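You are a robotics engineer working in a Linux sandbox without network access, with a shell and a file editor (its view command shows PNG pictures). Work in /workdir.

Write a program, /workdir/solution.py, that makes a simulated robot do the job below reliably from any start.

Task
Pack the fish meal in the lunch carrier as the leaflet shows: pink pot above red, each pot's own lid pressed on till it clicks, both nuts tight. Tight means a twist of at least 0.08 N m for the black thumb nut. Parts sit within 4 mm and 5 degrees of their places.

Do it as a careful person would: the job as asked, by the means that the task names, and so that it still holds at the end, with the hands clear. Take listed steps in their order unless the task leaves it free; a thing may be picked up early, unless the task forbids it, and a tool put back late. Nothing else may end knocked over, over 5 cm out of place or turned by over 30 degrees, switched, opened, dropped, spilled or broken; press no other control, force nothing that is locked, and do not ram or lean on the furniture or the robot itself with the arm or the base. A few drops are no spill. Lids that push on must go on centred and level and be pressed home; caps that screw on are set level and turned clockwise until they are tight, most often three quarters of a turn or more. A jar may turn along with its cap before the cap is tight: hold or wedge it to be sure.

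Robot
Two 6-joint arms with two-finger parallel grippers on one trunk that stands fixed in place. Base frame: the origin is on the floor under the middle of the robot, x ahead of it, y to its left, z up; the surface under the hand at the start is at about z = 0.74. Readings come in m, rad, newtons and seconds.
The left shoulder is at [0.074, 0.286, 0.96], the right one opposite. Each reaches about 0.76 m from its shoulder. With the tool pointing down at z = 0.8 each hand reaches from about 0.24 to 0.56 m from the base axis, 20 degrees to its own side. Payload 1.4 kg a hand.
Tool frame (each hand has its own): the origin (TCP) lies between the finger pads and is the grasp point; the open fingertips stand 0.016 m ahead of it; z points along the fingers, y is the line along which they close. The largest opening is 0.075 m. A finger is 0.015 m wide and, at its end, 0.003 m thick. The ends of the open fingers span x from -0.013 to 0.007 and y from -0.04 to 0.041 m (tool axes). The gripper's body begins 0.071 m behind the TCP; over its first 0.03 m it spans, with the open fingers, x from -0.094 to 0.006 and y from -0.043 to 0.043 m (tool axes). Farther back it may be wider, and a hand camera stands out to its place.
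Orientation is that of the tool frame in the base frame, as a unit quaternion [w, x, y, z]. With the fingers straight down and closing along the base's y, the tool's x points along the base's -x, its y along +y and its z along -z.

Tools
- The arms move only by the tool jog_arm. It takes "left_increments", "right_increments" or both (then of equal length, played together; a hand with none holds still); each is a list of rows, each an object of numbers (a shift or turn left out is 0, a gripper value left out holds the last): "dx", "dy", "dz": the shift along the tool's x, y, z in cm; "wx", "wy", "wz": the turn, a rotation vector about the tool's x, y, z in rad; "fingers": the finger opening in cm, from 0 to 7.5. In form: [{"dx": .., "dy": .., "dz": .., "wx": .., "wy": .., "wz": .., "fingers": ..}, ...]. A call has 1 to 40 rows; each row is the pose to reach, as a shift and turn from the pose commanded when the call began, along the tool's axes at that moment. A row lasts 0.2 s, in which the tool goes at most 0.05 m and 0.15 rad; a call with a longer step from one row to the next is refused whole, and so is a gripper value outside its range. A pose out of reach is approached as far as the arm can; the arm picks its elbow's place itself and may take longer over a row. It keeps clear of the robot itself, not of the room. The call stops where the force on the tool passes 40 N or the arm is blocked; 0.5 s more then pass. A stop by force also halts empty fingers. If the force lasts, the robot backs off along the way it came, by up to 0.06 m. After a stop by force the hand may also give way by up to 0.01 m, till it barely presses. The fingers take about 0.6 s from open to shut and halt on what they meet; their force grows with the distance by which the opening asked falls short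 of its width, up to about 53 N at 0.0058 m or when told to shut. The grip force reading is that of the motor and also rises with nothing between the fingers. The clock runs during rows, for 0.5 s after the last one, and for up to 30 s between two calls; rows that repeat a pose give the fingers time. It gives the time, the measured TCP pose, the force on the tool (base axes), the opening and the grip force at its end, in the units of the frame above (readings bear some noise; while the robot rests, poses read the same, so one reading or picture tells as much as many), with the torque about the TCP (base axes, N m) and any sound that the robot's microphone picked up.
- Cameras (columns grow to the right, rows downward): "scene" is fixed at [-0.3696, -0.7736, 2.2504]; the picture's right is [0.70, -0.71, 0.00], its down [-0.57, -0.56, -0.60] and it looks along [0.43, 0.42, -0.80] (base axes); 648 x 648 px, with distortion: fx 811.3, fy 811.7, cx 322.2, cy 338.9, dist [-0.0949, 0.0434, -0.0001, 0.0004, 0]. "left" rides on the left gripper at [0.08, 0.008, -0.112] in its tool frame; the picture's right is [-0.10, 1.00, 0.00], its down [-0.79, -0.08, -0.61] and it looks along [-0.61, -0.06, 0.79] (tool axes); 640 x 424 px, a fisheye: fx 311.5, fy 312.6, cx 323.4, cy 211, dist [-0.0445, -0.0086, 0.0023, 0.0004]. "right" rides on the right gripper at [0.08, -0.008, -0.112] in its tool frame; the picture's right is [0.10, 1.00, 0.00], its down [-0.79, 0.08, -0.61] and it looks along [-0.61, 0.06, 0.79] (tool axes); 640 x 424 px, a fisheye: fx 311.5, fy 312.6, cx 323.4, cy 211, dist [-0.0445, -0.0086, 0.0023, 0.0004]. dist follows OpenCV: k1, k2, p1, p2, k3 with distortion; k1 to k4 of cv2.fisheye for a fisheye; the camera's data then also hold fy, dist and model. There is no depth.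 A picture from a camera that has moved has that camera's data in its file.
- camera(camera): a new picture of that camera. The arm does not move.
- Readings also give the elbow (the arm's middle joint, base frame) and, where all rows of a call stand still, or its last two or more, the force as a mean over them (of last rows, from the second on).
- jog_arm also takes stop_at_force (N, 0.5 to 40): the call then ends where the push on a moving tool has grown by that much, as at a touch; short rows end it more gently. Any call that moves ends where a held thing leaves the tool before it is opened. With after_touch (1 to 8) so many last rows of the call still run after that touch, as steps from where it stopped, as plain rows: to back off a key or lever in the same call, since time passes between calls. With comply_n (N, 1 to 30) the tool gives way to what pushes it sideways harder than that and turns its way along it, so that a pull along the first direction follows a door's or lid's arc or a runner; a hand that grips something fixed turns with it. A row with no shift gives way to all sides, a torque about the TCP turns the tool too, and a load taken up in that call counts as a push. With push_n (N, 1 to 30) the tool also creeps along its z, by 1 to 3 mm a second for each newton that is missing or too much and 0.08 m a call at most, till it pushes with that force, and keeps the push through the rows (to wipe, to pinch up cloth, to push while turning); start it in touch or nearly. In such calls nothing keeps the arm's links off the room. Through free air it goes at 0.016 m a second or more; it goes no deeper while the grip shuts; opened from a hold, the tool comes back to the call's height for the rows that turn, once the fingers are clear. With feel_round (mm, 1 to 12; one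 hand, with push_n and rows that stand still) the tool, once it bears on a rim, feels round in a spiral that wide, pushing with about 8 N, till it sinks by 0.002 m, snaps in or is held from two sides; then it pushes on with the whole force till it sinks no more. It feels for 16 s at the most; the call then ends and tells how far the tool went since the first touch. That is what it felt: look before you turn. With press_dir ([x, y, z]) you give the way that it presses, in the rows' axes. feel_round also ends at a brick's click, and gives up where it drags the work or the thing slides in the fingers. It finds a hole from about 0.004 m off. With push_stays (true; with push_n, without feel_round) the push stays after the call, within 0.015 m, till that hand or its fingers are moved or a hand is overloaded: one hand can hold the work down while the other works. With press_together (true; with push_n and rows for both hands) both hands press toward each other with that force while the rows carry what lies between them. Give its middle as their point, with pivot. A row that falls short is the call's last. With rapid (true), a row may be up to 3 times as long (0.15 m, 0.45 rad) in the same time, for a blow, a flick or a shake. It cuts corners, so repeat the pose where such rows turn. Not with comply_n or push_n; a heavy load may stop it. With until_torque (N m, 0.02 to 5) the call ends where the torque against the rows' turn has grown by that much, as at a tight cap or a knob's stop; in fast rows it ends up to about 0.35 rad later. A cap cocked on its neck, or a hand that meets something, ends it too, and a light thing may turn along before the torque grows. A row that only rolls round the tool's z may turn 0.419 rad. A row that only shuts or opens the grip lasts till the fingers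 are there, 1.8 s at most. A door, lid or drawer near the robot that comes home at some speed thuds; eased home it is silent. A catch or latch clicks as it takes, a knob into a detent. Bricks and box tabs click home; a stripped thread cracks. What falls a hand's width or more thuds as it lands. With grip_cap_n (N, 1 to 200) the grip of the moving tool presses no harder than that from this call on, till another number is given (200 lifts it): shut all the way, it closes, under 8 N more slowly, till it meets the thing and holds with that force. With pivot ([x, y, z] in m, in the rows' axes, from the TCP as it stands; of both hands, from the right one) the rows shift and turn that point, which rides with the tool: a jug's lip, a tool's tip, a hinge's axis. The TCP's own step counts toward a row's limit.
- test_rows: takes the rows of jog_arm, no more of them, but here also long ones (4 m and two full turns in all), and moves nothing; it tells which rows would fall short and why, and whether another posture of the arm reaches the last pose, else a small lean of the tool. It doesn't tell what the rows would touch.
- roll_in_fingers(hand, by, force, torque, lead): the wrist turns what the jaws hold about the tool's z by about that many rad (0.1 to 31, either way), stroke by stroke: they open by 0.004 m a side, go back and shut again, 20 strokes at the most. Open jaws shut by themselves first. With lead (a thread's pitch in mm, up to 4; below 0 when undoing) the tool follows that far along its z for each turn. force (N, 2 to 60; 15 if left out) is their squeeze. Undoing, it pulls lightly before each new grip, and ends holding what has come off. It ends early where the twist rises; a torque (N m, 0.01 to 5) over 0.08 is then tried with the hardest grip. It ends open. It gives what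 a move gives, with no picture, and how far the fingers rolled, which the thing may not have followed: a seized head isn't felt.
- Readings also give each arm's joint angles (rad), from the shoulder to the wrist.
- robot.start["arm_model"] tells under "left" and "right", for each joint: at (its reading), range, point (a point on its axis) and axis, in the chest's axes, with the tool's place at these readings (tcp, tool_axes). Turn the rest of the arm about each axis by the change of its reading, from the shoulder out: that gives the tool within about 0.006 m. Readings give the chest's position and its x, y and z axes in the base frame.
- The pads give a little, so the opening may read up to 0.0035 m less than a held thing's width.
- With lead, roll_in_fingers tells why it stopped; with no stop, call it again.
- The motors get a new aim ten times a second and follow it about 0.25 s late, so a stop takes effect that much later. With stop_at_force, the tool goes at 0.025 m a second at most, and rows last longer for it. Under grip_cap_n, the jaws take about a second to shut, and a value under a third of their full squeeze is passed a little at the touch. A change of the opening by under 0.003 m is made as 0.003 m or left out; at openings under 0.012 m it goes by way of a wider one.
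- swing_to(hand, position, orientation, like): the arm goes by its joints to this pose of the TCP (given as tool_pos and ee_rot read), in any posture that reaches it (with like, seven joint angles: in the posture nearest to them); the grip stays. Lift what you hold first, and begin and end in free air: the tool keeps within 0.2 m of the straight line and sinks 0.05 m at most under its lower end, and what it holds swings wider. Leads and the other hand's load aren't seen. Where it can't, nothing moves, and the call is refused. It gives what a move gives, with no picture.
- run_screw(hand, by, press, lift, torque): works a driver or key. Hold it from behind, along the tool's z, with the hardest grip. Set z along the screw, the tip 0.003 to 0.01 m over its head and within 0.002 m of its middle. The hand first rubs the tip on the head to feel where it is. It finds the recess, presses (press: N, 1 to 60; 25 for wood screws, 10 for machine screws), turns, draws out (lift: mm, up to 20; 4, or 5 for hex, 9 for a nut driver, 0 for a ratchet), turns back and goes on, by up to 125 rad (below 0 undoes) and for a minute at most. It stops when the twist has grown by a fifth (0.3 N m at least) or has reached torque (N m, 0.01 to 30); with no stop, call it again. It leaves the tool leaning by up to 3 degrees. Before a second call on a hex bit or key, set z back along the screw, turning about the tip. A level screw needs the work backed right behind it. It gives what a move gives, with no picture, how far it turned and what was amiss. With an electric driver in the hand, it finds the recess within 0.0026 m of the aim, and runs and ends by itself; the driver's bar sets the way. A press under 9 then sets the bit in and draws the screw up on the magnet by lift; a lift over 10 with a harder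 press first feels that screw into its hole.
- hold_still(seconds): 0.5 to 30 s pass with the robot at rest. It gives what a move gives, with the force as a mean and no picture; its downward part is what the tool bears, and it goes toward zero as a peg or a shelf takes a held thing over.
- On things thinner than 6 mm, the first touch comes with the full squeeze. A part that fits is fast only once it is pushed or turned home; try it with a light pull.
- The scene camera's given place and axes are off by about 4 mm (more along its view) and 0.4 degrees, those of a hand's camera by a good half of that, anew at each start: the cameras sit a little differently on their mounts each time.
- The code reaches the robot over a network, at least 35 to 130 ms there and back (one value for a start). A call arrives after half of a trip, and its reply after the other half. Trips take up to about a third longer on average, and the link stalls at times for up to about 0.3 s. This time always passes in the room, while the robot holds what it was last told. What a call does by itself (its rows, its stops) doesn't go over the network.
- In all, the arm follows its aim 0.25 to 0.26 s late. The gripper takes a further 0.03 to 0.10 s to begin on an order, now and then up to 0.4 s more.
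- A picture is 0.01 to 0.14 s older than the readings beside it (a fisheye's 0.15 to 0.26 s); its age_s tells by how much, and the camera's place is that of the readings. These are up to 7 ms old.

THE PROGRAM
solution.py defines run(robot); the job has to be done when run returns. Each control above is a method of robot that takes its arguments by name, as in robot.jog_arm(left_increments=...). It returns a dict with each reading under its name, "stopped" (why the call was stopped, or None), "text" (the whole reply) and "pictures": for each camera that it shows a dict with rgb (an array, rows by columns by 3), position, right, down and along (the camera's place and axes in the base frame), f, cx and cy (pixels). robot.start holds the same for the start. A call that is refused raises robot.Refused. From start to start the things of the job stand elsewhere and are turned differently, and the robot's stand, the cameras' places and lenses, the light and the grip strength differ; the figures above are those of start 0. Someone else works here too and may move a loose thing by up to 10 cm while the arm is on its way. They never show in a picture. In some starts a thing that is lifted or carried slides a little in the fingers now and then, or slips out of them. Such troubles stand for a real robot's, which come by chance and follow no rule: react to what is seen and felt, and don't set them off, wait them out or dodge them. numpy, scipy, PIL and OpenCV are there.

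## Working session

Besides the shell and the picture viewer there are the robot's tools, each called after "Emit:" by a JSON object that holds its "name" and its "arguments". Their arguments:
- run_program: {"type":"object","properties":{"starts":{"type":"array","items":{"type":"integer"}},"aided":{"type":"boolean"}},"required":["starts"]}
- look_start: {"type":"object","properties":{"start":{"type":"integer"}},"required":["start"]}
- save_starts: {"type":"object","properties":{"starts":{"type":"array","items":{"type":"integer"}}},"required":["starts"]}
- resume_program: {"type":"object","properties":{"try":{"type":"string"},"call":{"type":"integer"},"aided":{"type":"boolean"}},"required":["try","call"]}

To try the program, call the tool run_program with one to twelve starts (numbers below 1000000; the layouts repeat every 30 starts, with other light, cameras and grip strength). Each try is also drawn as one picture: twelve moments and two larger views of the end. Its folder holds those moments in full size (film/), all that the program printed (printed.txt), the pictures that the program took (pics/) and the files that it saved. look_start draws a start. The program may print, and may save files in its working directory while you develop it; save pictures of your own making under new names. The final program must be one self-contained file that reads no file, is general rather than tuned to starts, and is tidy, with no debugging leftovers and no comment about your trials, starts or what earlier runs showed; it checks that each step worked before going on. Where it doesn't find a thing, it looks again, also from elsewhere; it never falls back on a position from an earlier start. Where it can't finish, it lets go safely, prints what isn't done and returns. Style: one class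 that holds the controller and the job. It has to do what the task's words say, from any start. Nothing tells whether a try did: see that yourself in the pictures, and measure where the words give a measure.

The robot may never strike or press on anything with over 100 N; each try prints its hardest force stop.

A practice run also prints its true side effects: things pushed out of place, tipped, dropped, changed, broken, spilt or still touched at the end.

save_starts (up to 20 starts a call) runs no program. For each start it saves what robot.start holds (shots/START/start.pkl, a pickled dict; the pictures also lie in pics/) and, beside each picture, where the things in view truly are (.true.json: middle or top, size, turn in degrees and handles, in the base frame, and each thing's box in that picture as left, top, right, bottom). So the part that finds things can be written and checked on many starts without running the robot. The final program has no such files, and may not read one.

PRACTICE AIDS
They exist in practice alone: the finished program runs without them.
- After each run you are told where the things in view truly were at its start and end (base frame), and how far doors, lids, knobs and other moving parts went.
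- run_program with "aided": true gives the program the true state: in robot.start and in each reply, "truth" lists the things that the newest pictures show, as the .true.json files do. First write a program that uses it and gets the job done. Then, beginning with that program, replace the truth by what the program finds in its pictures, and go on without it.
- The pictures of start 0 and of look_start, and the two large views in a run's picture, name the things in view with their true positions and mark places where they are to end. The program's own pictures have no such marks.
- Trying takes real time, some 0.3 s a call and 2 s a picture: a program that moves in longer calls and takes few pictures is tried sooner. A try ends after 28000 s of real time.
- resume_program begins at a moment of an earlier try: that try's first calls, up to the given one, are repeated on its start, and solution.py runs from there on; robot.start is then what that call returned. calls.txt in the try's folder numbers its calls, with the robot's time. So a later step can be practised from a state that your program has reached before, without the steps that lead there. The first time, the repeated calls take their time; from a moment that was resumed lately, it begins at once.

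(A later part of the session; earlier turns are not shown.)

```bash
cd /workdir && sed -n 341,660p parts/f_job.py
```

```text
        self.confirm(arm, thing)
        if not self.steer(arm, above(0), 0.006) or self.home_in(arm, above(0), MM) > 4 * MM:
            raise RuntimeError(f"the fingers don't get down round the {thing.name}")
        self.confirm(arm, thing)
        self.set_fingers(arm, 0, how.squeeze)
        if not self.holds(arm, thing):
            raise RuntimeError(f"the fingers missed the {thing.name}")
        arm.held, arm.grip, arm.grasp = thing, grip, inverse(self.tool(arm)) @ thing.pose
        arm.origin = new_seat(None, upright(thing.pose[:3, 3], yaw_of(thing.pose)))
        arm.load = thing.shape.weight, arm.grasp[:3, 3]
        self.move(arm, shift(z=0.02) @ arm.aim, shift(z=0.02) @ arm.aim, step=0.008)
        if not self.holds(arm, thing) or self.look(arm) < SEEN:
            raise RuntimeError(f"the {thing.name} is not in the fingers as it should be")

    def over(self, arm, seat, height):
        """The tool's pose that has the held part at a height over its seat."""
        return shift(z=height) @ seat_pose(seat) @ inverse(arm.grasp)

    def set_down(self, arm, seat):
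        self.travel(arm, self.over(arm, seat, 0.02))
        self.look(arm)
        self.home_in(arm, self.over(arm, seat, 0.01), 1.5 * MM)
        self.steer(arm, self.over(arm, seat, -0.009), 0.004)
        thing = self.let_go(arm)
        thing.pose = upright([*thing.pose[:2, 3], seat.offset[2, 3]], yaw_of(thing.pose))
        self.confirm(arm, thing)

    def insert(self, arm, seat):
        """Lines the held part up over its seat by sight, lowers it and sees that it went in."""
        thing, how = arm.held, HANDLING[arm.held.kind]
        entry = seat.mouth - how.entry
        self.travel(arm, self.over(arm, seat, entry + how.hover))
        self.confirm(arm, seat.base)
        for _ in range(4):
            for gap in (0.012, 0.007, 0.004, 0.004, 0.004, 0.004):
                if side_miss(thing, seat) > 1.5 * MM:
                    self.home_in(arm, self.over(arm, seat, max(height_over(thing, seat), entry + gap)), MM)
                self.steer(arm, self.over(arm, seat, entry + gap), 0.01)
                self.home_in(arm, self.over(arm, seat, entry + gap), max(0.8 * MM, gap / 8))
                self.confirm(arm, seat.base)
                if gap < 0.005 and side_miss(thing, seat) < 0.9 * MM:
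                    break
            down = shift(z=-height_over(thing, seat) - 0.009) @ self.over(arm, seat, height_over(thing, seat))
            if self.steer(arm, shift(z=entry + 0.002) @ down, 0.002):
                self.steer(arm, down, 0.008 if entry > 0.03 else 0.003)
            self.confirm(arm, seat.base)
            if seated(thing, seat):
                return
            self.steer(arm, self.over(arm, seat, entry + 0.014), 0.01)
            self.confirm(arm, seat.base)
        raise RuntimeError(f"the {thing.name} does not go in")

    def let_go(self, arm):
        """Stops bearing on a part that stands by itself, opens the fingers and lifts them clear of it."""
        thing, how = arm.held, HANDLING[arm.held.kind]
        arm.load = 0.0, PAD
        self.move(arm, shift(z=MM) @ self.tool(arm))
        thing.pose, arm.held = self.tool(arm) @ arm.grasp, None
        self.set_fingers(arm, how.parting)
        self.steer(arm, shift(z=thing.shape.height - how.tips + 0.02) @ arm.aim, 0.008)
        return thing

    def free_seats(self, arm, thing):
        """Flat, empty places within easy reach."""
        spots, others = [], [other for other in self.things if other is not thing]
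        for x, y in product(np.arange(0.32, 0.5, 0.015), SIDE[arm.hand] * np.arange(0.04, 0.55, 0.015)):
            pose = upright((x, y, self.floor_at(shift(x, y))), yaw_of(thing.pose))
            depth, reach = depth_in(self.trays, pose), apart(pose, pose_of(shoulder(arm.hand)))
            if depth > -0.08 and abs(depth) > thing.shape.radius + 0.02 and reach < 0.48:
                room = min(room_between(new_thing(thing.kind, pose), other) for other in others)
                if room > 0.015:
                    spots.append((apart(pose, thing.pose) / 10 - min(room, 0.04), pose))
        return [new_seat(None, pose) for _, pose in sorted(spots, key=lambda spot: spot[0])[:12:2]]

    def make_room(self, arm, thing, limit):
        """Moves a part to a better place, or first what stands in its way, if that costs less than a limit."""
        seats = self.free_seats(arm, thing)
        plan = seats and self.plan(arm, thing, seats, self.things)
        alone = seats and self.plan(arm, thing, seats, self.stack)
        if alone and (not plan or plan.cost > max(alone.cost + 2, AWKWARD)):
            points = hand_points(HANDLING[thing.kind].opening)
            other = min((other for other in self.loose() if other is not thing),
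                        key=lambda other: clearance(alone.pose, points, drums_of([other])))
            seats = self.free_seats(arm, other)
            clearing = seats and not other.moved and self.plan(arm, other, seats, self.things)
            if clearing and (not plan or clearing.cost < plan.cost):
                thing, plan = other, clearing
        if not plan or plan.cost > limit:
            return False
        self.pick(arm, thing, plan.grip)
        self.set_down(arm, plan.seat)
        thing.moved = True
        return True

    def recover(self, arm):
        """Frees a hand after a step went wrong: it puts back what it holds, or opens and rises."""
        thing = arm.held
        self.take_over(arm)
        if thing and self.holds(arm, thing):
            self.set_down(arm, arm.origin)
            return
        if thing:
            thing.lost = True
        arm.held, arm.load = None, (0.0, PAD)
        self.set_fingers(arm, min(arm.width + 0.008, 0.075))
        self.move(arm, within_reach(arm, shift(z=0.04) @ arm.aim), step=0.015)

    def persist(self, step, *arguments):
        """Repeats a step until it gives a result."""
        for attempt in range(ATTEMPTS):
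            try:
                result = step(attempt, *arguments)
                if result:
                    return result
            except self.troubles as trouble:
                print(f"Trying again: {trouble}")
                self.free_hand()
        raise RuntimeError("a step keeps going wrong")

    def free_hand(self):
        for _ in range(3):
            try:
                return self.recover(self.active)
            except self.troubles as trouble:
                print(f"While freeing the {self.active.hand} hand: {trouble}")
        raise RuntimeError(f"the {self.active.hand} hand can't be freed")

    def use(self, hand, watch=WATCH):
        """Gives the work to one hand while the other stands by."""
        arm = self.arms[hand]
        self.active = self.other(arm)
        self.stand_by(self.active, watch)
        self.active = arm
        return arm

    def part(self, kind, colour, hand, attempt):
        """The loose part of this sort that is nearest to the hand's shoulder, looked for again if need be."""
        def choice():
            matching = [t for t in self.loose() if (t.kind, t.colour) == (kind, colour)]
            return min(matching, key=lambda t: apart(t.pose, pose_of(shoulder(hand))), default=None)

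        for side in sorted(SIDE, key=lambda side: side != hand) + [None]:
            if choice() and not any(thing.lost for thing in self.stack + [choice()]):
                return choice()
            if side:
                self.find_again(self.use(side), attempt)
        raise RuntimeError(f"the {kind} or the carrier is not to be found")

    # -------- the steps

    def stand_frame(self, attempt):
        """Stands the frame between the trays, where both hands reach over its rods."""
        frame = self.part("frame", None, "left", attempt)
        others = [thing for thing in self.things if thing is not frame]

        def crowding(spot):
            room = min(room_between(new_thing("frame", spot), other) for other in others)
            return (10 * max(depth_in(self.trays, spot) + 0.09, 0.025 - room, 0)
                    + apart(spot, shift(CARRIER_X)))

        spot = min((upright((CARRIER_X + x, y, TABLE), CARRIER_YAW)
                    for x, y in product((0, 0.02, 0.04), np.arange(-12, 13) * 0.01)), key=crowding)
        if apart(frame.pose, spot) < 0.02 and abs(wrap(yaw_of(frame.pose) - CARRIER_YAW, np.pi)) < 10 * DEG:
            frame.seat = new_seat(None, frame.pose)
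            self.stack.append(frame)
            return frame
        plans = [self.plan(arm, frame, [new_seat(None, spot)], self.things) for arm in self.arms.values()]
        if not any(plans):
            raise RuntimeError("no grip reaches the frame")
        plan = min(filter(None, plans), key=lambda plan: plan.cost)
        arm = self.use(plan.hand)
        self.pick(arm, frame, plan.grip)
        self.set_down(arm, plan.seat)
        self.stand_by(arm)
        return None

    def fit_part(self, attempt, kind, colour, seat):
        hand = HANDLING[kind].hand
        thing = self.part(kind, colour, hand, attempt)
        arm = self.use(hand, CLOSE_WATCH if "tier" in kind else WATCH)
        plan = self.plan(arm, thing, [seat], self.things)
        if not plan or plan.cost > AWKWARD and not thing.moved:
            if self.make_room(arm, thing, plan.cost - 1 if plan else np.inf):
                return None
        if not plan:
            raise RuntimeError(f"no grip reaches the {thing.name}")
        self.pick(arm, thing, plan.grip)
        self.insert(arm, plan.seat)
        self.let_go(arm)
        self.confirm(arm, thing)
        if not seated(thing, plan.seat):
            raise RuntimeError(f"the {thing.name} does not sit in its place")
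        thing.seat = plan.seat
        self.stack.append(thing)
        return thing

    def press_lid(self, attempt, lid):
        """Presses on a lid's middle with the shut fingertips, ever harder, until it clicks."""
        arm = self.use("right")
        axes = (upright(UP, yaw_of(lid.pose)) @ arm.grip)[:3, :3]

        def over(gap):
            return pose_of(lid.pose[:3, 3] + (lid.shape.height + gap) * UP, axes) @ pose_of(-TIPS)

        self.move(arm, over(0.02))
        self.set_fingers(arm, 0)
        self.confirm(arm, lid)
        self.home_in(arm, over(0.004))
        self.steer(arm, over(-0.005), 0.003)
        self.clicked = False
        for force in range(4, 35, 3):
            arm.load = -force, TIPS
            self.move(arm, arm.aim, arm.aim)
            if self.clicked:
                break
        arm.load = 0.0, PAD
        self.move(arm, over(0), over(0.02), step=0.01)
        return self.clicked

    def plan_strokes(self, nut):
        """The hand, its pitch and the headings of the easiest wide clockwise stroke round a nut."""
        how, options = HANDLING["nut"], []
        points, drums = hand_points(how.parting), drums_of([thing for thing in self.things if thing is not nut])
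        for arm, pitch in product(self.arms.values(), np.arange(0, 25, 6) * DEG):
            headings = azimuth_of(arm, nut.pose) + np.arange(120, -121, -15) * DEG
            costs = [strain(arm, upright(nut.pose[:3, 3], heading) @ grip_at(how.tips, pitch), 0.03, points, drums)
                     for heading in headings]
            for first, last in combinations(range(len(headings)), 2):
                if 4 <= last - first <= 8:
                    cost = max(costs[first:last + 1]) + pitch / (12 * DEG) + 0.8 * (first - last)
                    options.append((cost, arm.hand, pitch, headings[first:last + 1]))
        cost, *strokes = min(options, key=lambda option: option[0])
        if cost == np.inf:
            raise RuntimeError("no hand gets round the nut")
        return strokes

    def tighten_nut(self, attempt, nut):
        """Turns a nut down its rod, stroke by stroke, until it holds the wrist back."""
        hand, pitch, sweep = self.plan_strokes(nut)
        arm, how, lags = self.use(hand), HANDLING["nut"], []
        turns = (sweep[0] - sweep[-1]) / (2 * np.pi)

        def at(heading, height=0.0):
            return upright(nut.pose[:3, 3] + height * UP, heading) @ grip_at(how.tips, pitch)

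        self.travel(arm, at(sweep[0], 0.03))
        self.set_fingers(arm, how.parting)
        self.confirm(arm, nut)
        self.home_in(arm, at(sweep[0], 0.016), MM)
        self.steer(arm, at(sweep[0]), 0.005)
        for stroke in range(int(10 / turns)):
            arm.trim = np.zeros(6)
            if stroke % 3 == 0:
                self.confirm(arm, nut)
            self.move(arm, at(sweep[0]))
            self.set_fingers(arm, 0, 12)
            if not self.holds(arm, nut):
                raise RuntimeError("the fingers missed the nut")
            for headings in np.array_split(sweep[1:], len(sweep) // 2):
                self.move(arm, *[at(heading, -0.002 * (stroke < 3)) for heading in headings])
                lags.append((arm.q[5] - arm.sent[5]) * JOINT_STIFFNESS[5] * SIDE[hand])
                tight = sum(lag > np.median(lags) + 0.09 for lag in lags[-3:]) > 1
                if tight:
                    break
            self.set_fingers(arm, how.parting)
            if tight:
                self.steer(arm, shift(z=0.03) @ arm.aim, 0.008)
                return True
            nut.seat.offset[2, 3] = max(nut.seat.offset[2, 3] - turns * THREAD, TIGHT_NUT)
            nut.pose[2, 3] = seat_pose(nut.seat)[2, 3]
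            self.move(arm, *map(at, sweep[::-1]))
        raise RuntimeError("the nut does not get tight")

    def add(self, kind, colour, seat, fasten=None):
        thing = self.persist(self.fit_part, kind, colour, seat)
        if fasten:
            self.persist(fasten, thing)
        self.undone.remove(thing.name)
        return thing

    def pack(self):
        """The leaflet's steps, in its order."""
        frame = self.persist(self.stand_frame)
        self.undone.remove("frame")
        self.add("rice tier", None, rod_seat(frame, FIRST_TIER))
        # Each pair of pots is laid out from here, so the second stands over the first: pink over red.
        corner = pose_of(shoulder("right"))
        for level, colours in ((1, ("yellow", "red")), (2, ("green", "pink"))):
            tier = self.add("cup tier", None, rod_seat(frame, FIRST_TIER + level * TIER_STEP))
            rings = [new_seat(tier, shift(0, y, NEST), 0.007) for y in (RING_Y, -RING_Y)]
            rings.sort(key=lambda ring: -apart(seat_pose(ring), corner))
            pots = [self.add("pot", colour, ring) for colour, ring in zip(colours, rings)]
            for pot in pots[::-1]:
                self.add("lid", pot.colour, new_seat(pot, shift(z=0.026), 0.006), self.press_lid)
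        self.add("cover", None, new_seat(tier, shift(z=TIER_STEP), NEST))
        self.add("handle", None, rod_seat(frame, HANDLE_LEVEL))
        for x in (ROD_X, -ROD_X):
            self.add("nut", "black", rod_seat(frame, LOOSE_NUT, x), self.tighten_nut)

    def work(self):
        try:
            self.persist(self.explore)
            self.pack()
        except self.troubles as trouble:
            print(f"Stopped: {trouble}")
        for arm in self.arms.values():
            try:
                self.travel(arm, lookout(arm, LOOKOUTS[0]))
            except self.troubles as trouble:
                print(f"The {arm.hand} hand stays where it is: {trouble}")
        print(f"Not done: {', '.join(self.undone)}" if self.undone else "The lunch carrier is packed.")


def run(robot):
    LunchPacker(robot).work()
```

```bash
cd /workdir && cat parts/c_vision.py
```

```text
# ---------------------------------------------------------------- pictures

def to_pixels(view, points):
    local = apply(inverse(view.pose), points)
    radius = np.hypot(local[..., 0], local[..., 1]) + 1e-12
    angle = np.minimum(np.arctan2(radius, local[..., 2]), 1.5)
    bent = angle * np.polyval([*view.dist[::-1], 1], angle ** 2)
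    return local[..., :2] * (bent / radius)[..., None] * view.focal + view.centre


def to_rays(view, pixels):
    """Unit rays in the camera's axes."""
    flat = (pixels - view.centre) / view.focal
    angle = bent = np.linalg.norm(flat, axis=-1) + 1e-12
    for _ in range(8):
        angle = bent / np.polyval([*view.dist[::-1], 1], angle ** 2)
    return np.c_[flat * (np.sin(angle) / bent)[:, None], np.cos(angle)]


def sample(image, pixels, method=cv2.INTER_LINEAR):
    return cv2.remap(image, pixels.astype(np.float32), None, method)


def edge_field(rgb):
    """Thin edges as vectors at twice their normal's angle, of length up to 1 whatever the contrast."""
    image = cv2.GaussianBlur(rgb.astype(np.float32), (0, 0), 0.8)
    dx, dy = cv2.Sobel(image, -1, 1, 0, scale=1 / 8), cv2.Sobel(image, -1, 0, 1, scale=1 / 8)
    field = np.dstack([(dx * dx - dy * dy).sum(2), (2 * dx * dy).sum(2)])
    slope = np.sqrt(np.linalg.norm(field, axis=2)) + 1e-3
    ridge = cv2.morphologyEx(slope, cv2.MORPH_TOPHAT, np.ones((5, 5))) ** 2
    return field * (ridge / slope ** 2 / (cv2.dilate(ridge, np.ones((3, 3))) + 16))[..., None]


def free_mask(view, hands):
    """Marks the pixels that neither the lens's rim nor one of the hands (pose, opening) covers."""
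    mask = np.zeros(view.rgb.shape[:2], np.uint8)
    cv2.circle(mask, tuple(int(c) for c in view.centre), int(1.02 * view.focal[0]), 1, -1)
    mask[:3], mask[:, :3], mask[:, -3:], mask[335:] = 0, 0, 0, 0
    for tool, opening in hands:
        fingers = [finger_corners(opening, side) for side in (1, -1)]
        lumps = [finger[i:i + 2].reshape(-1, 3) for finger in fingers for i in range(3)]
        if np.linalg.norm(apply(inverse(tool), view.pose[:3, 3])) > 0.17:
            lumps.append(np.array(list(product((-0.094, 0.1), (-0.045, 0.045), (-0.2, -0.09)))))
            lumps.append(np.array(list(product((-0.094, 0.006), (-0.045, 0.045), (-0.1, -0.055)))))
        for lump in lumps:
            hull = cv2.convexHull(to_pixels(view, apply(tool, lump)).astype(np.int32))
            cv2.fillConvexPoly(mask, hull, 0)
            cv2.polylines(mask, [hull], True, 0, 7)
    return mask


def curves_of(thing, view, spacing=4.0):
    """Yields the points and tangents of each edge of a thing, some pixels apart."""
    eye = view.pose[:3, 3]
    step = spacing * np.linalg.norm(thing.pose[:3, 3] - eye) / view.focal[0]

    def line(start, end):
        count = int(np.linalg.norm(end - start) / step) + 1
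        return start + np.outer((np.arange(count) + 0.5) / count, end - start), np.tile(end - start, (count, 1))

    for row in drums_of([thing]):
        base, axis, (length, radius, bore, drawn) = row[:3], row[3:6], row[6:]
        if not drawn:
            continue
        across = np.cross(axis, eye - base)
        distance = np.linalg.norm(across) + 1e-9
        across, toward = across / distance, np.cross(across, axis) / distance

        def ring(size, level):
            count = max(12, int(2 * np.pi * size / step))
            angles = np.arange(count)[:, None] * 2 * np.pi / count
            return (base + level * axis + size * (np.cos(angles) * toward + np.sin(angles) * across),
                    np.cos(angles) * across - np.sin(angles) * toward)

        if drawn == BEAD:
            points, tangents = ring((radius + bore) / 2, length / 2)
            normals = np.cross(tangents, eye - points)
            normals *= 0.52 * length / np.linalg.norm(normals, axis=1)[:, None]
            yield from ((points + normals, tangents), (points - normals, tangents))
            continue
        levels = (length, 0) if length > MM else (length,)
        yield from (ring(size, level) for level in levels for size in (radius, bore) if size)
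        if distance > 1.2 * radius and length > MM:
            near = base + radius ** 2 / distance * toward
            side = radius * np.sqrt(1 - (radius / distance) ** 2) * across
            flanks = line(near + side, near + side + length * axis), line(near - side + length * axis, near - side)
            yield tuple(np.concatenate(part) for part in zip(*flanks))
    for edge in thing.shape.edges:
        yield line(*apply(thing.pose, edge))


def outline(thing, view, drums):
    """The visible edge points of a thing: pixels, normals, and how the pixels follow a twist."""
    curves = list(curves_of(thing, view))
    points, tangents = (np.concatenate(part) for part in zip(*curves))
    curve = np.repeat(np.arange(len(curves)), [len(c[0]) for c in curves])
    pixels = to_pixels(view, points)
    seen = sample(view.mask, pixels[None], cv2.INTER_NEAREST)[0] > 0
    seen[seen] = ~hidden(points[seen], view.pose[:3, 3], drums)
    if seen.sum() < 8:
        return None
    points, pixels = points[seen], pixels[seen]
    slope = (to_pixels(view, points[:, None] + 1e-5 * np.eye(3)) - pixels[:, None]).transpose(0, 2, 1) / 1e-5
    along = np.einsum("nij,nj->ni", slope, tangents[seen])
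    normals = along[:, ::-1] * (1, -1) / (np.linalg.norm(along, axis=1)[:, None] + 1e-12)
    return SimpleNamespace(thing=thing, view=view, pixels=pixels, normals=normals, curve=curve[seen],
                           motion=np.concatenate([slope, np.cross(points[:, None], slope)], axis=2))


def edge_match(line, field, twists=np.zeros((1, 6))):
    """For each twist and each point of an outline, how well an edge of the picture lies on it."""
    moved = line.pixels + (twists @ line.motion.reshape(-1, 6).T).reshape(len(twists), -1, 2)
    x, y = line.normals.T
    found = sample(field, moved)
    return np.maximum(found[..., 0] * (x * x - y * y) + found[..., 1] * 2 * x * y, 0)


def edge_equations(line, reach):
    """Normal equations for the twist that lays an outline on the nearest edges within reach (pixels)."""
    steps = np.arange(-9, 10) * 0.5
    profile = line.pixels[:, None] + steps[:, None] * line.normals[:, None]
    sideways = line.normals[:, None, ::-1] * (1, -1)
    colours = sum(sample(line.view.smooth, profile + k * sideways, cv2.INTER_CUBIC) for k in (-1, 0, 1)) / 3
    slope = np.linalg.norm(colours[:, 2:] - colours[:, :-2], axis=2)
    before, peak, after = slope[:, :-2], slope[:, 1:-1], slope[:, 2:]
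    offsets = steps[2:-2] + 0.25 * (after - before) / np.maximum(2 * peak - before - after, 1e-6)
    merit = ((peak >= before) & (peak >= after)) * peak ** 2 / (peak ** 2 + 30) / (1 + (offsets / reach) ** 2) ** 2
    best = np.arange(len(merit)), merit.argmax(1)
    counts = np.bincount(line.curve)
    weight = merit[best] / 0.35 ** 2 / np.sqrt(1 + counts[line.curve] / 5)
    rows = np.c_[np.einsum("ni,nij->nj", line.normals, line.motion), np.eye(len(counts))[line.curve]]
    matrix = rows.T @ (rows * weight[:, None]) + np.diag([0] * 6 + [1 / 0.3 ** 2] * len(counts))
    vector = rows.T @ (weight * np.clip(offsets[best], -4, 4))
    # Each edge may look a little too wide or too narrow; these unknowns are eliminated.
    gain = matrix[:6, 6:] / np.diag(matrix)[6:]
    return matrix[:6, :6] - gain @ matrix[6:, :6], vector[:6] - gain @ vector[6:]


def new_fit(views, things, blocks, scenery=()):
    """Unknown small motions of things and cameras, in blocks: (spreads, [(thing or view, its twists)])."""
    ends = np.cumsum([len(sigma) for sigma, _ in blocks])
    fit = SimpleNamespace(views=views, things=things, scenery=list(scenery), values=np.zeros(ends[-1]),
                          spread=np.concatenate([sigma for sigma, _ in blocks]),
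                          parts=[slice(end - len(sigma), end) for end, (sigma, _) in zip(ends, blocks)],
                          basis={id(node): np.zeros((6, ends[-1])) for node in views + things})
    for part, (_, members) in zip(fit.parts, blocks):
        for node, twists in members:
            fit.basis[id(node)][:, part] = twists
    return fit


def relative(fit, a, b):
    return fit.basis[id(a)] - fit.basis[id(b)]


def outlines(fit, views, part=slice(None)):
    drums = drums_of(fit.things + fit.scenery)
    lines = (outline(t, v, drums) for t in fit.things for v in views if relative(fit, t, v)[:, part].any())
    return [line for line in lines if line]


def advance(fit, step):
    fit.values += step
    for node in fit.views + fit.things:
        node.pose = screw(fit.basis[id(node)] @ step) @ node.pose


def search(fit, index, views, gain=0.0):
    """Tries many values for one block, ever closer round those that suit these views best, and takes the best
    if it betters the match by some share. Most trials keep a few of the edges where they lie, so that they
    follow narrow valleys of the match."""
    part, random = fit.parts[index], np.random.default_rng(0)
    lines, sigma = outlines(fit, views, part), fit.spread[part]
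    bases = [relative(fit, line.thing, line.view)[:, part] * sigma for line in lines]
    holds = [np.zeros((len(sigma), len(sigma)))]
    for line, basis in zip(lines, bases):
        rows = np.einsum("ni,nij->nj", line.normals, line.motion) @ basis
        holds += [rows[line.curve == c].T @ rows[line.curve == c] / 5 for c in np.unique(line.curve)]
    elite, holds = np.zeros((1, len(sigma))), np.array(holds)

    def noise(scale):
        kept = random.integers(len(holds), size=random.integers(4))
        stiffness = np.eye(len(sigma)) / scale ** 2 + holds[kept].sum(0)
        return random.normal(size=(25, len(sigma))) @ np.linalg.inv(np.linalg.cholesky(stiffness))

    def scores(trials, blur):
        total = -0.35 * ((trials + fit.values[part] / sigma) ** 2).sum(1)
        for line, basis in zip(lines, bases):
            weight = (1 + blur) / np.sqrt(1 + np.bincount(line.curve)[line.curve] / 20)
            total += edge_match(line, line.view.edges[blur], trials @ basis.T) @ weight
        return total

    for count, scale, blur in ((60, 1, 1), (40, 1, 1), (30, 0.4, 1), (30, 0.4, 0), (20, 0.1, 0)):
        steps = np.concatenate([noise(scale) for _ in range(count)])
        trials = np.r_[elite, elite[random.integers(len(elite), size=len(steps))] + steps]
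        elite = trials[np.argsort(-scores(trials, blur))[:20]]
    before, after = scores(np.array([0 * sigma, elite[0]]), 0)
    if after > before + gain * abs(before):
        step = np.zeros(len(fit.spread))
        step[part] = elite[0] * sigma
        advance(fit, step)


def polish(fit, reach, extra=()):
    """One Gauss-Newton step; extra holds further equations (node, node, matrix, vector)."""
    matrix, vector = np.diag(fit.spread ** -2), -fit.values / fit.spread ** 2
    terms = [(line.thing, line.view, *edge_equations(line, reach)) for line in outlines(fit, fit.views)]
    for a, b, local_matrix, local_vector in terms + list(extra):
        basis = relative(fit, a, b)
        matrix += basis.T @ local_matrix @ basis
        vector += basis.T @ local_vector
    advance(fit, np.linalg.solve(matrix, vector))


SEEN = 0.24


def support(group, views, things):
    """The share of some things' outlines that the views bear out."""
    drums = drums_of(things)
    lines = [line for line in (outline(thing, view, drums) for thing in group for view in views) if line]
    return sum(edge_match(line, line.view.edges[0]).sum() for line in lines) / (
        sum(len(line.pixels) for line in lines) + 10)


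def spread(across, height, tilt, yaw):
    """The spread of a pose, from mm and degrees."""
    return np.array([across * MM, across * MM, height * MM, tilt * DEG, tilt * DEG, yaw * DEG])


def block(sigma, *nodes):
    """Unknowns that move some things or a view as one body."""
    centre = nodes[0].pose[:3, 3] + (nodes[0].shape.height / 2 * UP if hasattr(nodes[0], "shape") else 0)
    return sigma, [(node, about(centre)) for node in nodes]


def new_view(picture, pose, hands):
    view = SimpleNamespace(rgb=picture["rgb"], pose=pose, focal=np.array([picture["f"], picture["fy"]]),
                           centre=np.array([picture["cx"], picture["cy"]]), dist=np.array(picture["dist"][:4]))
    field = edge_field(view.rgb)
    view.edges = field, cv2.GaussianBlur(field, (0, 0), 1.5)
    view.smooth = cv2.GaussianBlur(view.rgb.astype(np.float32), (0, 0), 0.5)
    view.mask = free_mask(view, hands)
    return view
```

```bash
cd /workdir && cat parts/d_find.py; cat devrun.py lv.sh rp.py t29.py
```

```text
# ---------------------------------------------------------------- calibrating and finding

def mount_from_fingers(hand, pictures, opening):
    """Where the camera sits on the tool, from where it sees the open fingers."""
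    lightest = np.percentile([p["rgb"] for p in pictures], 75, axis=0).astype(np.uint8)
    view = new_view({**pictures[0], "rgb": lightest}, camera_mount(hand), [])
    paths = [(np.array(FINGER_OUTLINE) * MM + (0, opening / 2, 0)) * (1, side, 1) for side in (1, -1)]
    fingers = SimpleNamespace(pose=np.eye(4), shape=shape([], (0, 0), 0, 0))
    fingers.shape.edges = [pair for path in paths for pair in zip(path, path[1:])]
    fit = new_fit([view], [fingers], [(spread(2.5, 2.5, 0.1, 0.1), [(view, np.eye(6))])])
    search(fit, 0, [view])
    for reach in (1.5, 1.0, 0.7):
        polish(fit, reach)
    return view.pose


def matched_rays(views):
    """For each two views, the rays to the features that both show."""
    sift, features = cv2.SIFT_create(1200, contrastThreshold=0.012, enable_precise_upscale=True), []
    for view in views:
        mask = cv2.erode(view.mask, np.ones((9, 9)))
        mask[290:] = 0
        points, marks = sift.detectAndCompute(cv2.cvtColor(view.rgb, cv2.COLOR_RGB2GRAY), mask)
        if len(points) > 2:
            rays = to_rays(view, np.array([p.pt for p in points]))
            features.append((view, rays, np.sqrt(marks / marks.sum(1, keepdims=True))))
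    pairs = []
    for (a, rays_a, marks_a), (b, rays_b, marks_b) in combinations(features, 2):
        unlike = 1 - marks_a @ marks_b.T
        best, (first, second) = unlike.argmin(1), np.sort(unlike, axis=1)[:, :2].T
        good = (unlike.argmin(0)[best] == np.arange(len(best))) & (first < 0.55 * second)
        pairs.append((a, b, rays_a[good], rays_b[best[good]]))
    return pairs


def epipolar_equations(a, b, rays_a, rays_b, tolerance):
    """Normal equations for the twist of view a against view b that makes their rays meet."""
    u, v = rays_a @ a.pose[:3, :3].T, rays_b @ b.pose[:3, :3].T
    base = a.pose[:3, 3] - b.pose[:3, 3]
    normal = np.cross(u, v)
    scale = np.sqrt((np.cross(base, u) ** 2 + np.cross(base, v) ** 2).sum(1)) + 1e-9
    miss = normal @ base / scale
    normal = normal - np.outer(normal @ base, base) / (base @ base)
    rows = np.c_[normal, np.cross(a.pose[:3, 3], normal) + np.cross(u, np.cross(v, base))] / scale[:, None]
    weight = 1 / (2 * tolerance * (1 + (miss / tolerance) ** 2)) ** 2
    return a, b, rows.T @ (rows * weight[:, None]), -rows.T @ (weight * miss)


CELL = 1.5 * MM


def seen_from_above(views, box, level):
    """The views' mean edges and mean colours on a level plane; rows run along y, columns along x."""
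    x, y = np.meshgrid(*[low + CELL * np.arange(4 * int((high - low) / CELL / 4)) for low, high in (box[:2], box[2:])])
    coarse = cv2.resize(np.dstack([x, y, np.full_like(x, level)]), None, fx=0.25, fy=0.25)
    total, edges, colours = 1e-9, 0, 0
    for view in views:
        pixels = cv2.resize(to_pixels(view, coarse).astype(np.float32), x.shape[::-1])
        weight = sample(view.mask, pixels, cv2.INTER_NEAREST)[..., None] / np.float32(
            ((x - view.pose[0, 3]) ** 2 + (y - view.pose[1, 3]) ** 2 + 0.05)[..., None])
        flat = sample(view.rgb, pixels)
        total, edges, colours = total + weight, edges + weight * edge_field(flat), colours + weight * flat
    return np.float32(edges / (total + 3)), np.uint8(colours / total)


def rim_template(kind, yaw):
    """The edge field of a part's plainest rim."""
    form = SHAPES[kind]
    x, y = np.meshgrid(*[np.arange(-58, 59) * CELL] * 2)
    if kind == "handle":
        along, across = x * np.cos(yaw) + y * np.sin(yaw), y * np.cos(yaw) - x * np.sin(yaw)
        sides, ends = np.abs(across) - form.radius, np.abs(along) - 0.083
        miss, angle = np.maximum(sides, ends), yaw + np.pi / 2 * (sides > ends)
    else:
        miss, angle = np.hypot(x, y) - form.radius, np.arctan2(y, x)
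    weight = np.exp(-0.5 * (miss / (1.7 * MM)) ** 2)
    return np.float32(np.dstack([np.cos(2 * angle), np.sin(2 * angle)]) * (weight / weight.sum())[..., None])


def colour_of(thing, views, things):
    """Names the colour of a thing's top."""
    ring = np.exp(1j * np.arange(12) * np.pi / 6) * 0.6 * min(thing.shape.radius, 0.025)
    points = apply(thing.pose, np.c_[ring.real, ring.imag, np.full(12, thing.shape.level)])
    colours, drums = [np.empty((0, 3))], drums_of(things)
    for view in views:
        pixels = to_pixels(view, points)[None]
        seen = sample(view.mask, pixels, cv2.INTER_NEAREST)[0] > 0
        colours.append(sample(view.smooth, pixels)[0, seen & ~hidden(points, view.pose[:3, 3], drums)])
    colours = np.concatenate(colours)
    if not len(colours):
        return None
    hue, saturation, value = cv2.cvtColor(np.float32([[np.median(colours, axis=0) / 255]]), cv2.COLOR_RGB2HSV)[0, 0]
    if value < 0.4 and saturation < 0.3:
        return "black"
    return min((abs(saturation * np.exp(1j * (hue - h) * DEG) - s), name) for name, h, s in TINTS)[1]


def refine(things, views, scenery, sigma):
    """Moves some things as one body to where the views show them."""
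    fit = new_fit(views, things, [block(sigma, *things)], scenery)
    search(fit, 0, views)
    for reach in (1.5, 1.0):
        polish(fit, reach)


def candidates(kind, views, box, foot):
    """The likeliest poses of a part that stands at some height inside a box (x, x, y, y)."""
    box = np.add(box, (-0.07, 0.07, -0.07, 0.07))
    edges = seen_from_above(views, box, foot + SHAPES[kind].level)[0]
    best, yaws = np.full(edges.shape[:2], -np.inf, np.float32), np.zeros(edges.shape[:2])
    for yaw in np.arange(0, 180 if kind == "handle" else 1, 3) * DEG:
        template = rim_template(kind, yaw)
        votes = sum(cv2.filter2D(edges[..., i], -1, template[..., i]) for i in (0, 1))
        yaws[votes > best], best = yaw, np.maximum(best, votes)
    peaks = sorted(np.argwhere(best == cv2.dilate(best, np.ones((15, 15)))), key=lambda peak: -best[tuple(peak)])
    return [upright((box[0] + column * CELL, box[2] + row * CELL, foot), yaws[row, column])
            for row, column in peaks[:60]]


def turn_to_fit(thing, views):
    """Turns a frame or tier so that its rods or ears lie on the pictures' edges."""
    drums = thing.shape.drums
    ears = SimpleNamespace(shape=shape(drums[np.abs(drums[:, 0]) > 0.05], (0, 0), 0, 0))
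    scores = {}
    for yaw in np.arange(0, 180, 2) * DEG:
        ears.pose = thing.pose = upright(thing.pose[:3, 3], yaw)
        lines = [outline(ears, view, drums_of([thing])) for view in views]
        scores[yaw] = sum(edge_match(line, line.view.edges[1]).sum() for line in lines if line)
    thing.pose = upright(thing.pose[:3, 3], max(scores, key=scores.get))


def nearest_views(views, pose, count):
    """The views that show a place best."""
    def distance(view):
        shown = sample(view.mask, to_pixels(view, pose[None, None, :3, 3]), cv2.INTER_NEAREST)[0, 0]
        return np.linalg.norm(view.pose[:3, 3] - pose[:3, 3]) + (not shown)
    return sorted(views, key=distance)[:count]


def missing(things):
    """The parts (kind, colour) that are not among these things."""
    return list((Counter(PARTS) - Counter((thing.kind, thing.colour) for thing in things)).elements())


def detect(wanted, views, box, known):
    """Finds the wanted parts (kind, colour) inside a box, clear of the known things."""
    wanted, chosen = list(wanted), []
    for kinds in (("frame", "rice tier", "cup tier", "cover", "handle"), ("pot", "lid"), ("nut",)):
        found, around = [], known + chosen
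        for kind in sorted(set(kinds) & {kind for kind, _ in wanted}):
            poses = candidates(kind, views, box, TABLE if kind == "frame" else TRAY)
            things = [new_thing(kind, pose) for pose in poses]
            things = [t for t in things if all(room_between(t, other) > -0.012 for other in around)]
            for thing in things[:4 + 2 * sum(k == kind for k, _ in wanted)]:
                near = nearest_views(views, thing.pose, 5)
                refine([thing], near, around, spread(2, 2.5, 0.3, 1.5))
                if kind in ("frame", "rice tier", "cup tier"):
                    turn_to_fit(thing, near)
                    refine([thing], near, around, spread(1, 1, 0.3, 1.5))
                colour = colour_of(thing, near, around)
                if kind in ("pot", "lid", "nut"):
                    thing = new_thing(kind, thing.pose, colour)
                elif "tier" in kind:
                    thing = new_thing("rice tier" if colour in FISH else "cup tier", thing.pose)
                found.append((support([thing], near, around + [thing]), thing))
        for score, thing in sorted(found, key=lambda entry: -entry[0]):
            clear = all(room_between(thing, other) > -0.005 for other in known + chosen)
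            if score > SEEN and clear and (thing.kind, thing.colour) in wanted:
                wanted.remove((thing.kind, thing.colour))
                chosen.append(thing)
    return chosen


def find_trays(views):
    """The corners of the two trays: rectangles that are greener just inside than just outside."""
    box = (0.1, 0.86, -0.66, 0.66)
    colours = np.log(seen_from_above(views, box, TRAY + 0.005)[1] + np.float32(8))
    green = colours[..., 1] - colours[..., 0]
    green = np.clip(green - np.median(green), 0, 0.3)
    x, y = np.meshgrid(*[np.arange(-140, 141) * CELL] * 2)
    best, yaws, trays = np.zeros_like(green), np.zeros_like(green), []
    for yaw in np.arange(-15, 16) * DEG:
        outside = np.maximum(np.abs(x * np.cos(yaw) + y * np.sin(yaw)) - TRAY_SIZE[0] / 2,
                             np.abs(y * np.cos(yaw) - x * np.sin(yaw)) - TRAY_SIZE[1] / 2)
        template = np.float32(-np.sign(outside) * (np.abs(outside) < 0.01))
        votes = cv2.filter2D(green, -1, template, borderType=cv2.BORDER_CONSTANT)
        yaws[votes > best], best = yaw, np.maximum(best, votes)
    for _ in range(2):
        row, column = np.unravel_index(best.argmax(), best.shape)
        middle = box[0] + column * CELL, box[2] + row * CELL
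        trays.append(cv2.boxPoints((middle, TRAY_SIZE, yaws[row, column] / DEG)))
        best[max(row - 230, 0):row + 230] = 0
    return trays


def depth_in(trays, pose):
    """How far inside a tray's edge a place is; below 0 beside the trays."""
    return max((cv2.pointPolygonTest(tray, tuple(pose[:2, 3]), True) for tray in trays), default=-1.0)


def rims_of(trays):
    """The trays' rims as lying cylinders."""
    rows = [np.empty((0, 10))]
    for tray in trays:
        corners = tray + 0.025 * (tray.mean(0) - tray)
        for start, run in zip(corners, np.roll(corners, -1, 0) - corners):
            length = np.linalg.norm(run)
            rows.append([[*start, TRAY + 0.003, *run / length, 0, length, 0.004, 0, False]])
    return np.concatenate(rows)


def camera_pose(arm, q):
    return placed(arm, q) @ screw(arm.fix[9:]) @ arm.mount


def calibrate(arms, views, things, pairs, tolerances):
    """Settles each arm's errors (joint angles, foot, camera mount) so that all its views agree."""
    blocks = []
    for arm in arms:
        members = []
        for view in views:
            if view.arm is arm:
                tool, twists = forward(arm.hand, view.q + arm.fix[:6])
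                mount = about(tool[:3, 3]) @ np.kron(np.eye(2), tool[:3, :3])
                members.append((view, np.c_[twists, np.eye(6)[:, :3], mount]))
        blocks.append((np.r_[JOINT_ERROR, 0.01, 0.01, 0.005, spread(0.5, 0.5, 0.25, 0.25)], members))
    blocks += [(JOINT_PLAY, [(view, forward(view.arm.hand, view.q)[1])]) for view in views]
    blocks += [block(spread(5, 1.5, 0.3, 3), thing) for thing in things]
    fit = new_fit(views, things, blocks)
    known = np.concatenate([arm.fix for arm in arms] + [view.play for view in views])
    fit.values[:len(known)] = known
    for tolerance in tolerances:
        polish(fit, 1.5, [epipolar_equations(*pair, tolerance) for pair in pairs])
        for arm, part in zip(arms, fit.parts):
            arm.fix = fit.values[part].copy()
        for view, part in zip(views, fit.parts[len(arms):]):
            view.play = fit.values[part].copy()
            view.pose = camera_pose(view.arm, view.q + view.play)


def locate(views, group, target, held, tool, scenery):
    """Settles a group of things and a held one in the first view's frame; a second view sees them from aside."""
    own, aside = views[:1], views[1:]
    blocks = [block(spread(0.6, 0.6, 0.3, 0.5) if t.seat else spread(2.5, 1.5, 2 if t.shape.round else 0.5, 2), t)
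              for t in group]
    whole, stages = len(blocks), []
    if group:
        blocks.append(block(spread(3, 2, 0.4, 2 if group[0].seat else 0.5), *group))
        stages.append((whole, aside or own))
    if aside:
        blocks.append(block(spread(3, 2.5, 0.6, 0.6), *group, *aside))
        stages.append((whole + 1, own))
    if held:
        slip = (2.5, 0.7, 2.5, 0.7, 2.5, 0.7) if held.shape.round else (3, 1, 3, 2.5, 2, 3)
        stages.append((len(blocks), own))
        blocks.append((np.multiply(slip, np.repeat([MM, DEG], 3)),
                       [(held, about(apply(tool, PAD)) @ np.kron(np.eye(2), tool[:3, :3]))]))
    if aside:
        stages += [(index, views) for index, _ in stages]
    if target and not target.seat:
        stages.append((group.index(target), views))
    fit = new_fit(views, group + [held] * bool(held), blocks, scenery)
    for index, judges in stages:
        search(fit, index, judges, 0.2 if held and index == len(blocks) - 1 else 0)
    for reach in (1.5, 1.0, 0.7, 0.7):
        polish(fit, reach)
"""dev wrapper: logs, checkpoints, resume"""
import sys,os,time,pickle,shutil,resource,traceback
import packer as P
from packer import *
cv2.setNumThreads(1)
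np.set_printoptions(precision=1,suppress=True,linewidth=200)
KIND={'carrier frame':'frame','rice tier':'rice tier','cup tier':'cup tier','round carrier cover':'cover','carrier handle':'handle','black thumb nut':'black nut'}
class Halt(Exception): pass
class Dev(LunchPacker):
    SKIP=('fails','robot','troubles','f','log','shots','replay','stop_at','t0')
    def __init__(s,robot,stop_at=None,resume=None):
        super().__init__(robot); shutil.copy(P.__file__,'packer_used.py')
        s.f=open('live.txt','w'); s.log=open('log.pkl','wb'); s.n=0; s.t=0; s.npic=0; s.results=[]; s.replay=0; s.stop_at=stop_at; s.t0=time.time(); s.truth={}; s.shots=[]; s.last={}
        P.print=s.say
        if resume:
            s.__dict__.update(resume); s.replay=len(s.results); s.npic=0; s.undone=[f"{c} {k}" if c else k for k,c in PARTS]; s.note(robot.start)
            for t in s.things: t.shape=SHAPES[t.kind]
        s.k=0
    def say(s,*a):
        m=f'[{s.n} {s.t:.0f}s] '+' '.join(map(str,a)); s.f.write(m+'\n'); s.f.flush()
        if not m.split('] ',1)[1].startswith((' ','STEP')): print(m)
        if 'Trying again' in m:
            s.fails+=1
            if s.fails>=s.maxfails: raise Halt
    fails=0; maxfails=4
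    def state(s): return pickle.dumps({k:v for k,v in s.__dict__.items() if k not in s.SKIP})
    def rec(s,kind,**k): pickle.dump(dict(kind=kind,n=s.n,t=s.t,**k),s.log); s.log.flush()
    def call(s,control,**k):
        if os.path.exists('/workdir/tmp/stop') or os.path.exists('stop'): raise Halt
        try: r=super().call(control,**k)
        except s.robot.Refused as e:
            s.say('REFUSED',control,e); raise
        s.n+=1; s.t=r.get('t',s.t)
        if 'left_tool_pos' in r: s.last={a:b for a,b in r.items() if a not in('pictures','truth','text')}
        extra=[l for l in r['text'].split('\n') if l and not l.startswith(('t:','left_','right_','chest','left joints','right joints','taken'))]
        if control=='camera': s.truth=r.get('truth',[]); s.npic+=1; extra=[]
        if (r.get('stopped') or extra) and not(control=='test_rows' and 'every row is' in r['text']): s.say(' *',control,r.get('stopped'),str(extra)[:260])
        s.rec('call',control=control,args={a:(b if not a.endswith('increments') else (len(b),b[-1])) for a,b in k.items()},reply=s.last,extra=extra,
              arms={h:(a.q,a.sent,a.aim,a.trim,a.load[0],a.width) for h,a in s.arms.items()})
        return r
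    def shoot(s,arm):
        r=super().shoot(arm); s.shots.append((arm.hand,s.npic,{k:v for k,v in r[0].items() if k!='rgb'},r[1],r[2],s.truth)); s.rec('shot',shot=s.shots[-1]); return r
    def true(s,thing,T):
        c=[t for t in T if KIND.get(t['name'],t['name']).replace('dip ','') in(thing.name,thing.kind)]
        return min(c,key=lambda t:np.linalg.norm(np.array(t['centre'])-thing.pose[:3,3])) if c else None
    def look(s,arm,target=None):
        st=s.state(); s.shots=[]; t0=time.time(); ti=target and s.things.index(target)
        if target and target.seat: s.restack()
        b=target and target.pose.copy(); g=arm.held and arm.grasp.copy()
        r=super().look(arm,target); m=f'  look {arm.hand[0]} #{s.shots[0][1]} {target.name if target else "-"} sup {r:.2f}'
        if target: m+=f' moved {(target.pose-b)[:3,3]*1e3} {wrap(yaw_of(target.pose)-yaw_of(b))/DEG:.1f} z {target.pose[2,3]*1e3:.1f} tilt {tilt_of(target.pose)/DEG:.1f}'
        if arm.held:
            m+=f' | held {support([arm.held],s.lastviews,s.things):.2f} {(arm.grasp-g)[:3,3]*1e3} {rotvec(arm.grasp@inverse(g))/DEG} tilt {tilt_of(arm.held.pose)/DEG:.1f}'
            if s.seat: m+=f' miss {(arm.held.pose-seat_pose(s.seat))[:3,3]*1e3} side {side_miss(arm.held,s.seat)*1e3:.1f}'
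        T=[t for sh in s.shots for t in sh[5]]
        if T and target:
            a=s.true(target,T); h=arm.held and s.true(arm.held,T); mid=lambda t:apply(t.pose,[0,0,t.shape.height/2])
            if a: m+=f' || T {(mid(target)-a["centre"])*1e3} tilt {a["tilt"]}'
            if a and h: m+=f' rel {(mid(arm.held)-h["centre"]-mid(target)+a["centre"])*1e3} htilt {h["tilt"]}'
        s.say(m,f'({time.time()-t0:.0f}s)'); s.rec('look',state=st,hand=arm.hand,target=ti,shots=s.shots,after=s.state(),support=r); s.lastviews=None; return r
    seat=None; lastviews=None; SKIP=SKIP+('lastviews',)
    def view(s,arm,shot=None):
        v=super().view(arm,shot)
        if shot is None: s.lastviews=(s.lastviews or [])+[v]
        return v
    def insert(s,arm,seat):
        s.seat=seat
        try: super().insert(arm,seat)
        finally: s.seat=None
    def plan(s,arm,thing,seats,obs):
        p=super().plan(arm,thing,seats,obs); hd=lambda T:np.arctan2(-T[0,1],T[1,1])/DEG
        s.say(' plan',thing.name,arm.hand,np.round(thing.pose[:2,3]*1e3),'' if seats[0].base else 'FETCH',p and 'cost %.1f pitch %.0f hd %.0f -> %.0f'%(p.cost,np.arcsin(p.pose[2,0])/-DEG,hd(p.pose),hd(p.end))); return p
    def home_in(s,arm,pose,*a):
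        n=s.n; r=super().home_in(arm,pose,*a); s.say(f'  home {s.n-n} calls {(s.tool(arm)-pose)[:3,3]*1e3} {rotvec(s.tool(arm)@inverse(pose))/DEG} trim {arm.trim*1e3}'); return r
    def steer(s,arm,goal,step):
        n=s.n; r=super().steer(arm,goal,step); s.say(f'  steer {s.n-n} calls {r} {(s.tool(arm)-goal)[:3,3]*1e3} {rotvec(s.tool(arm)@inverse(goal))/DEG} F {np.array(s.last[arm.hand+"_ft_force"])}'); return r
    def set_fingers(s,arm,o,squeeze=200):
        super().set_fingers(arm,o,squeeze)
        if o==0: s.say(f'  grip {arm.width*1e3:.1f} force {s.last[arm.hand+"_grasp_force"]}')
    def persist(s,step,*a):
        s.k+=1
        if s.k<=s.replay: return s.results[s.k-1]
        name=step.__name__+' '+' '.join(str(getattr(x,'name',x)) for x in a[:2] if x)
        s.say(f'STEP {s.k} {name} real {time.time()-s.t0:.0f}'); s.rec('step',k=s.k,state=s.state(),name=name)
        if s.stop_at and s.k>=s.stop_at: raise Halt
        r=super().persist(step,*a); s.results.append(r)
        if s.k==1: s.say(' fix',{h:np.r_[x.fix[:6]/DEG,x.fix[6:9]*1e3] for h,x in s.arms.items()},'things',len(s.things))
        return r
def auto(robot,runs):
    for run in runs:
        last=None
        for r in records(run):
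            if r['kind']=='call': last=r
            if r['kind']=='step' and last and abs(last['t']-robot.start['t'])<.3 and np.linalg.norm(np.subtract(last['reply']['right_tool_pos']+last['reply']['left_tool_pos'],list(robot.start['right_tool_pos'])+list(robot.start['left_tool_pos'])))<.002:
                print('resume',run,r['k'],r['name']); return pickle.loads(r['state'])
    raise SystemExit('no checkpoint at t=%s'%robot.start['t'])
def steps(run): print(run,[(r['k'],r['n'],round(r['t']),r['name']) for r in records(run) if r['kind']=='step'])
def main(robot,cls=Dev,**k):
    d=cls(robot,**k)
    try: d.work()
    except Halt: d.say('HALT')
    except Exception: d.say('CRASH',traceback.format_exc())
    d.rec('step',k=99,state=d.state(),name='end')
    d.say(f'real {time.time()-d.t0:.0f} cpu {time.process_time():.0f} mem {resource.getrusage(0).ru_maxrss//1024}')
def records(run):
    f=open(f'/workdir/runs/{run}/log.pkl','rb')
    while True:
        try: yield pickle.load(f)
        except Exception: return
def checkpoint(run,k):
    r=[r for r in records(run) if r['kind']=='step' and r['k']==k][0]; return pickle.loads(r['state'])
# lv.sh run from to : compact live log
awk -v a=$2 -v b=$3 '{n=substr($1,2)+0} n>=a&&n<=b' runs/$1/live.txt | sed -E 's/ \([0-9]+s\)$//; s/ trim .*//; s/ [0-9]+s\]/]/; s/ +/ /g; s/\[ /[/g' | grep -E "${4:-.}"
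"""offline replay of logged looks"""
import glob,devrun
from dv import *
from devrun import records
import functools
@functools.lru_cache(8)
def looks(run): return {r['shots'][0][1]:r for r in records(run) if r['kind']=='look'}
@functools.lru_cache(8)
def files(run): return [f for f in sorted(glob.glob(f'runs/{run}/pics/*.png'),key=lambda f:int(f.split('/')[-1].split('_')[0])) ][-sum(r['kind']=='call' and r['control']=='camera' for r in records(run)):]
class Off(LunchPacker):
    def __init__(s,run,k,after=False):
        s.r=r=looks(run)[k]; s.__dict__.update(pickle.loads(r['after' if after else 'state'])); s.run=run; s.views=[]
        for t in s.things: t.shape=SHAPES[t.kind]
        s.arm=s.arms[r['hand']]; s.target=None if r['target'] is None else s.things[r['target']]; s.T=[t for sh in r['shots'] for t in sh[5]]
    def shoot(s,arm):
        h,n,pic,q,hands,T=[x for x in s.r['shots'] if x[0]==arm.hand][0]
        return {**pic,'rgb':cv2.imread(files(s.run)[n-1])[...,::-1].copy()},q,hands
    def view(s,arm,shot=None):
        v=super().view(arm,shot); s.views.append(v); return v
    def go(s): s.sup=s.look(s.arm,s.target); return s
def crop(v,things,centre,half,s=3,raw=False):
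    u=to_pixels(v,np.array(centre)[None])[0]; h=half*v.focal[0]/np.linalg.norm(centre-v.pose[:3,3]); s=s or 330/h
    im=overlay(v,things,None if not raw else [],s) if not raw else cv2.resize((255*(v.rgb[...,::-1]/255)**.8).astype(np.uint8),None,fx=s,fy=s,interpolation=cv2.INTER_CUBIC)
    return cv2.getRectSubPix(im,(int(2*h*s),int(2*h*s)),(float(int(u[0]*s)),float(int(u[1]*s))))
def row(ims):
    H=max(i.shape[0] for i in ims); return np.concatenate([np.pad(i,((0,H-i.shape[0]),(0,2),(0,0))) for i in ims],1)
def col(ims):
    W=max(i.shape[1] for i in ims); return np.concatenate([np.pad(i,((0,2),(0,W-i.shape[1]),(0,0))) for i in ims],0)
def show(*ims): cv2.imwrite('tmp/v.png',col(ims))
def plane(v,pose,z,xr,yr,s=5000,grid=.01,gam=.8,thing=None):
    X,Y=np.meshgrid(np.arange(*xr,1/s),np.arange(*yr,1/s)); uv=to_pixels(v,apply(pose,np.dstack([X,Y,0*X+z])))
    im=sample(v.rgb[...,::-1].copy(),uv,cv2.INTER_CUBIC); im=(255*(im/255)**gam).astype(np.uint8)
    for x in np.arange(np.ceil(xr[0]/grid),xr[1]/grid)*grid:
        u=int(round((x-xr[0])*s)); im[::8,u:u+1]=(0,255,255); cv2.putText(im,'%d'%round(x*1e3),(u+1,im.shape[0]-3),0,0.35,(0,255,255))
    for y in np.arange(np.ceil(yr[0]/grid),yr[1]/grid)*grid:
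        u=int(round((y-yr[0])*s)); im[u:u+1,::8]=(0,255,255); cv2.putText(im,'%d'%round(y*1e3),(1,u-2),0,0.35,(0,255,255))
    return im
from rp import *
import sys
R=[]
half=float(sys.argv[1])
for a in sys.argv[2:]:
    run,k=a.split(':'); run=run.replace('s','_start'); o=Off(run,int(k)).go(); c=(o.arm.held or o.target); T=o.stack+[t for t in (o.arm.held,o.target) if t and t not in o.stack]; m=apply(c.pose,[0,0,c.shape.height/2])
    R.append(row([cv2.resize(crop(v,T,m,half,0,raw),(420,420),interpolation=cv2.INTER_AREA) for v in o.views for raw in(True,False)])); print(a,'%.2f'%o.sup,'tilt %.1f'%(tilt_of(c.pose)/DEG))
show(*R)
```

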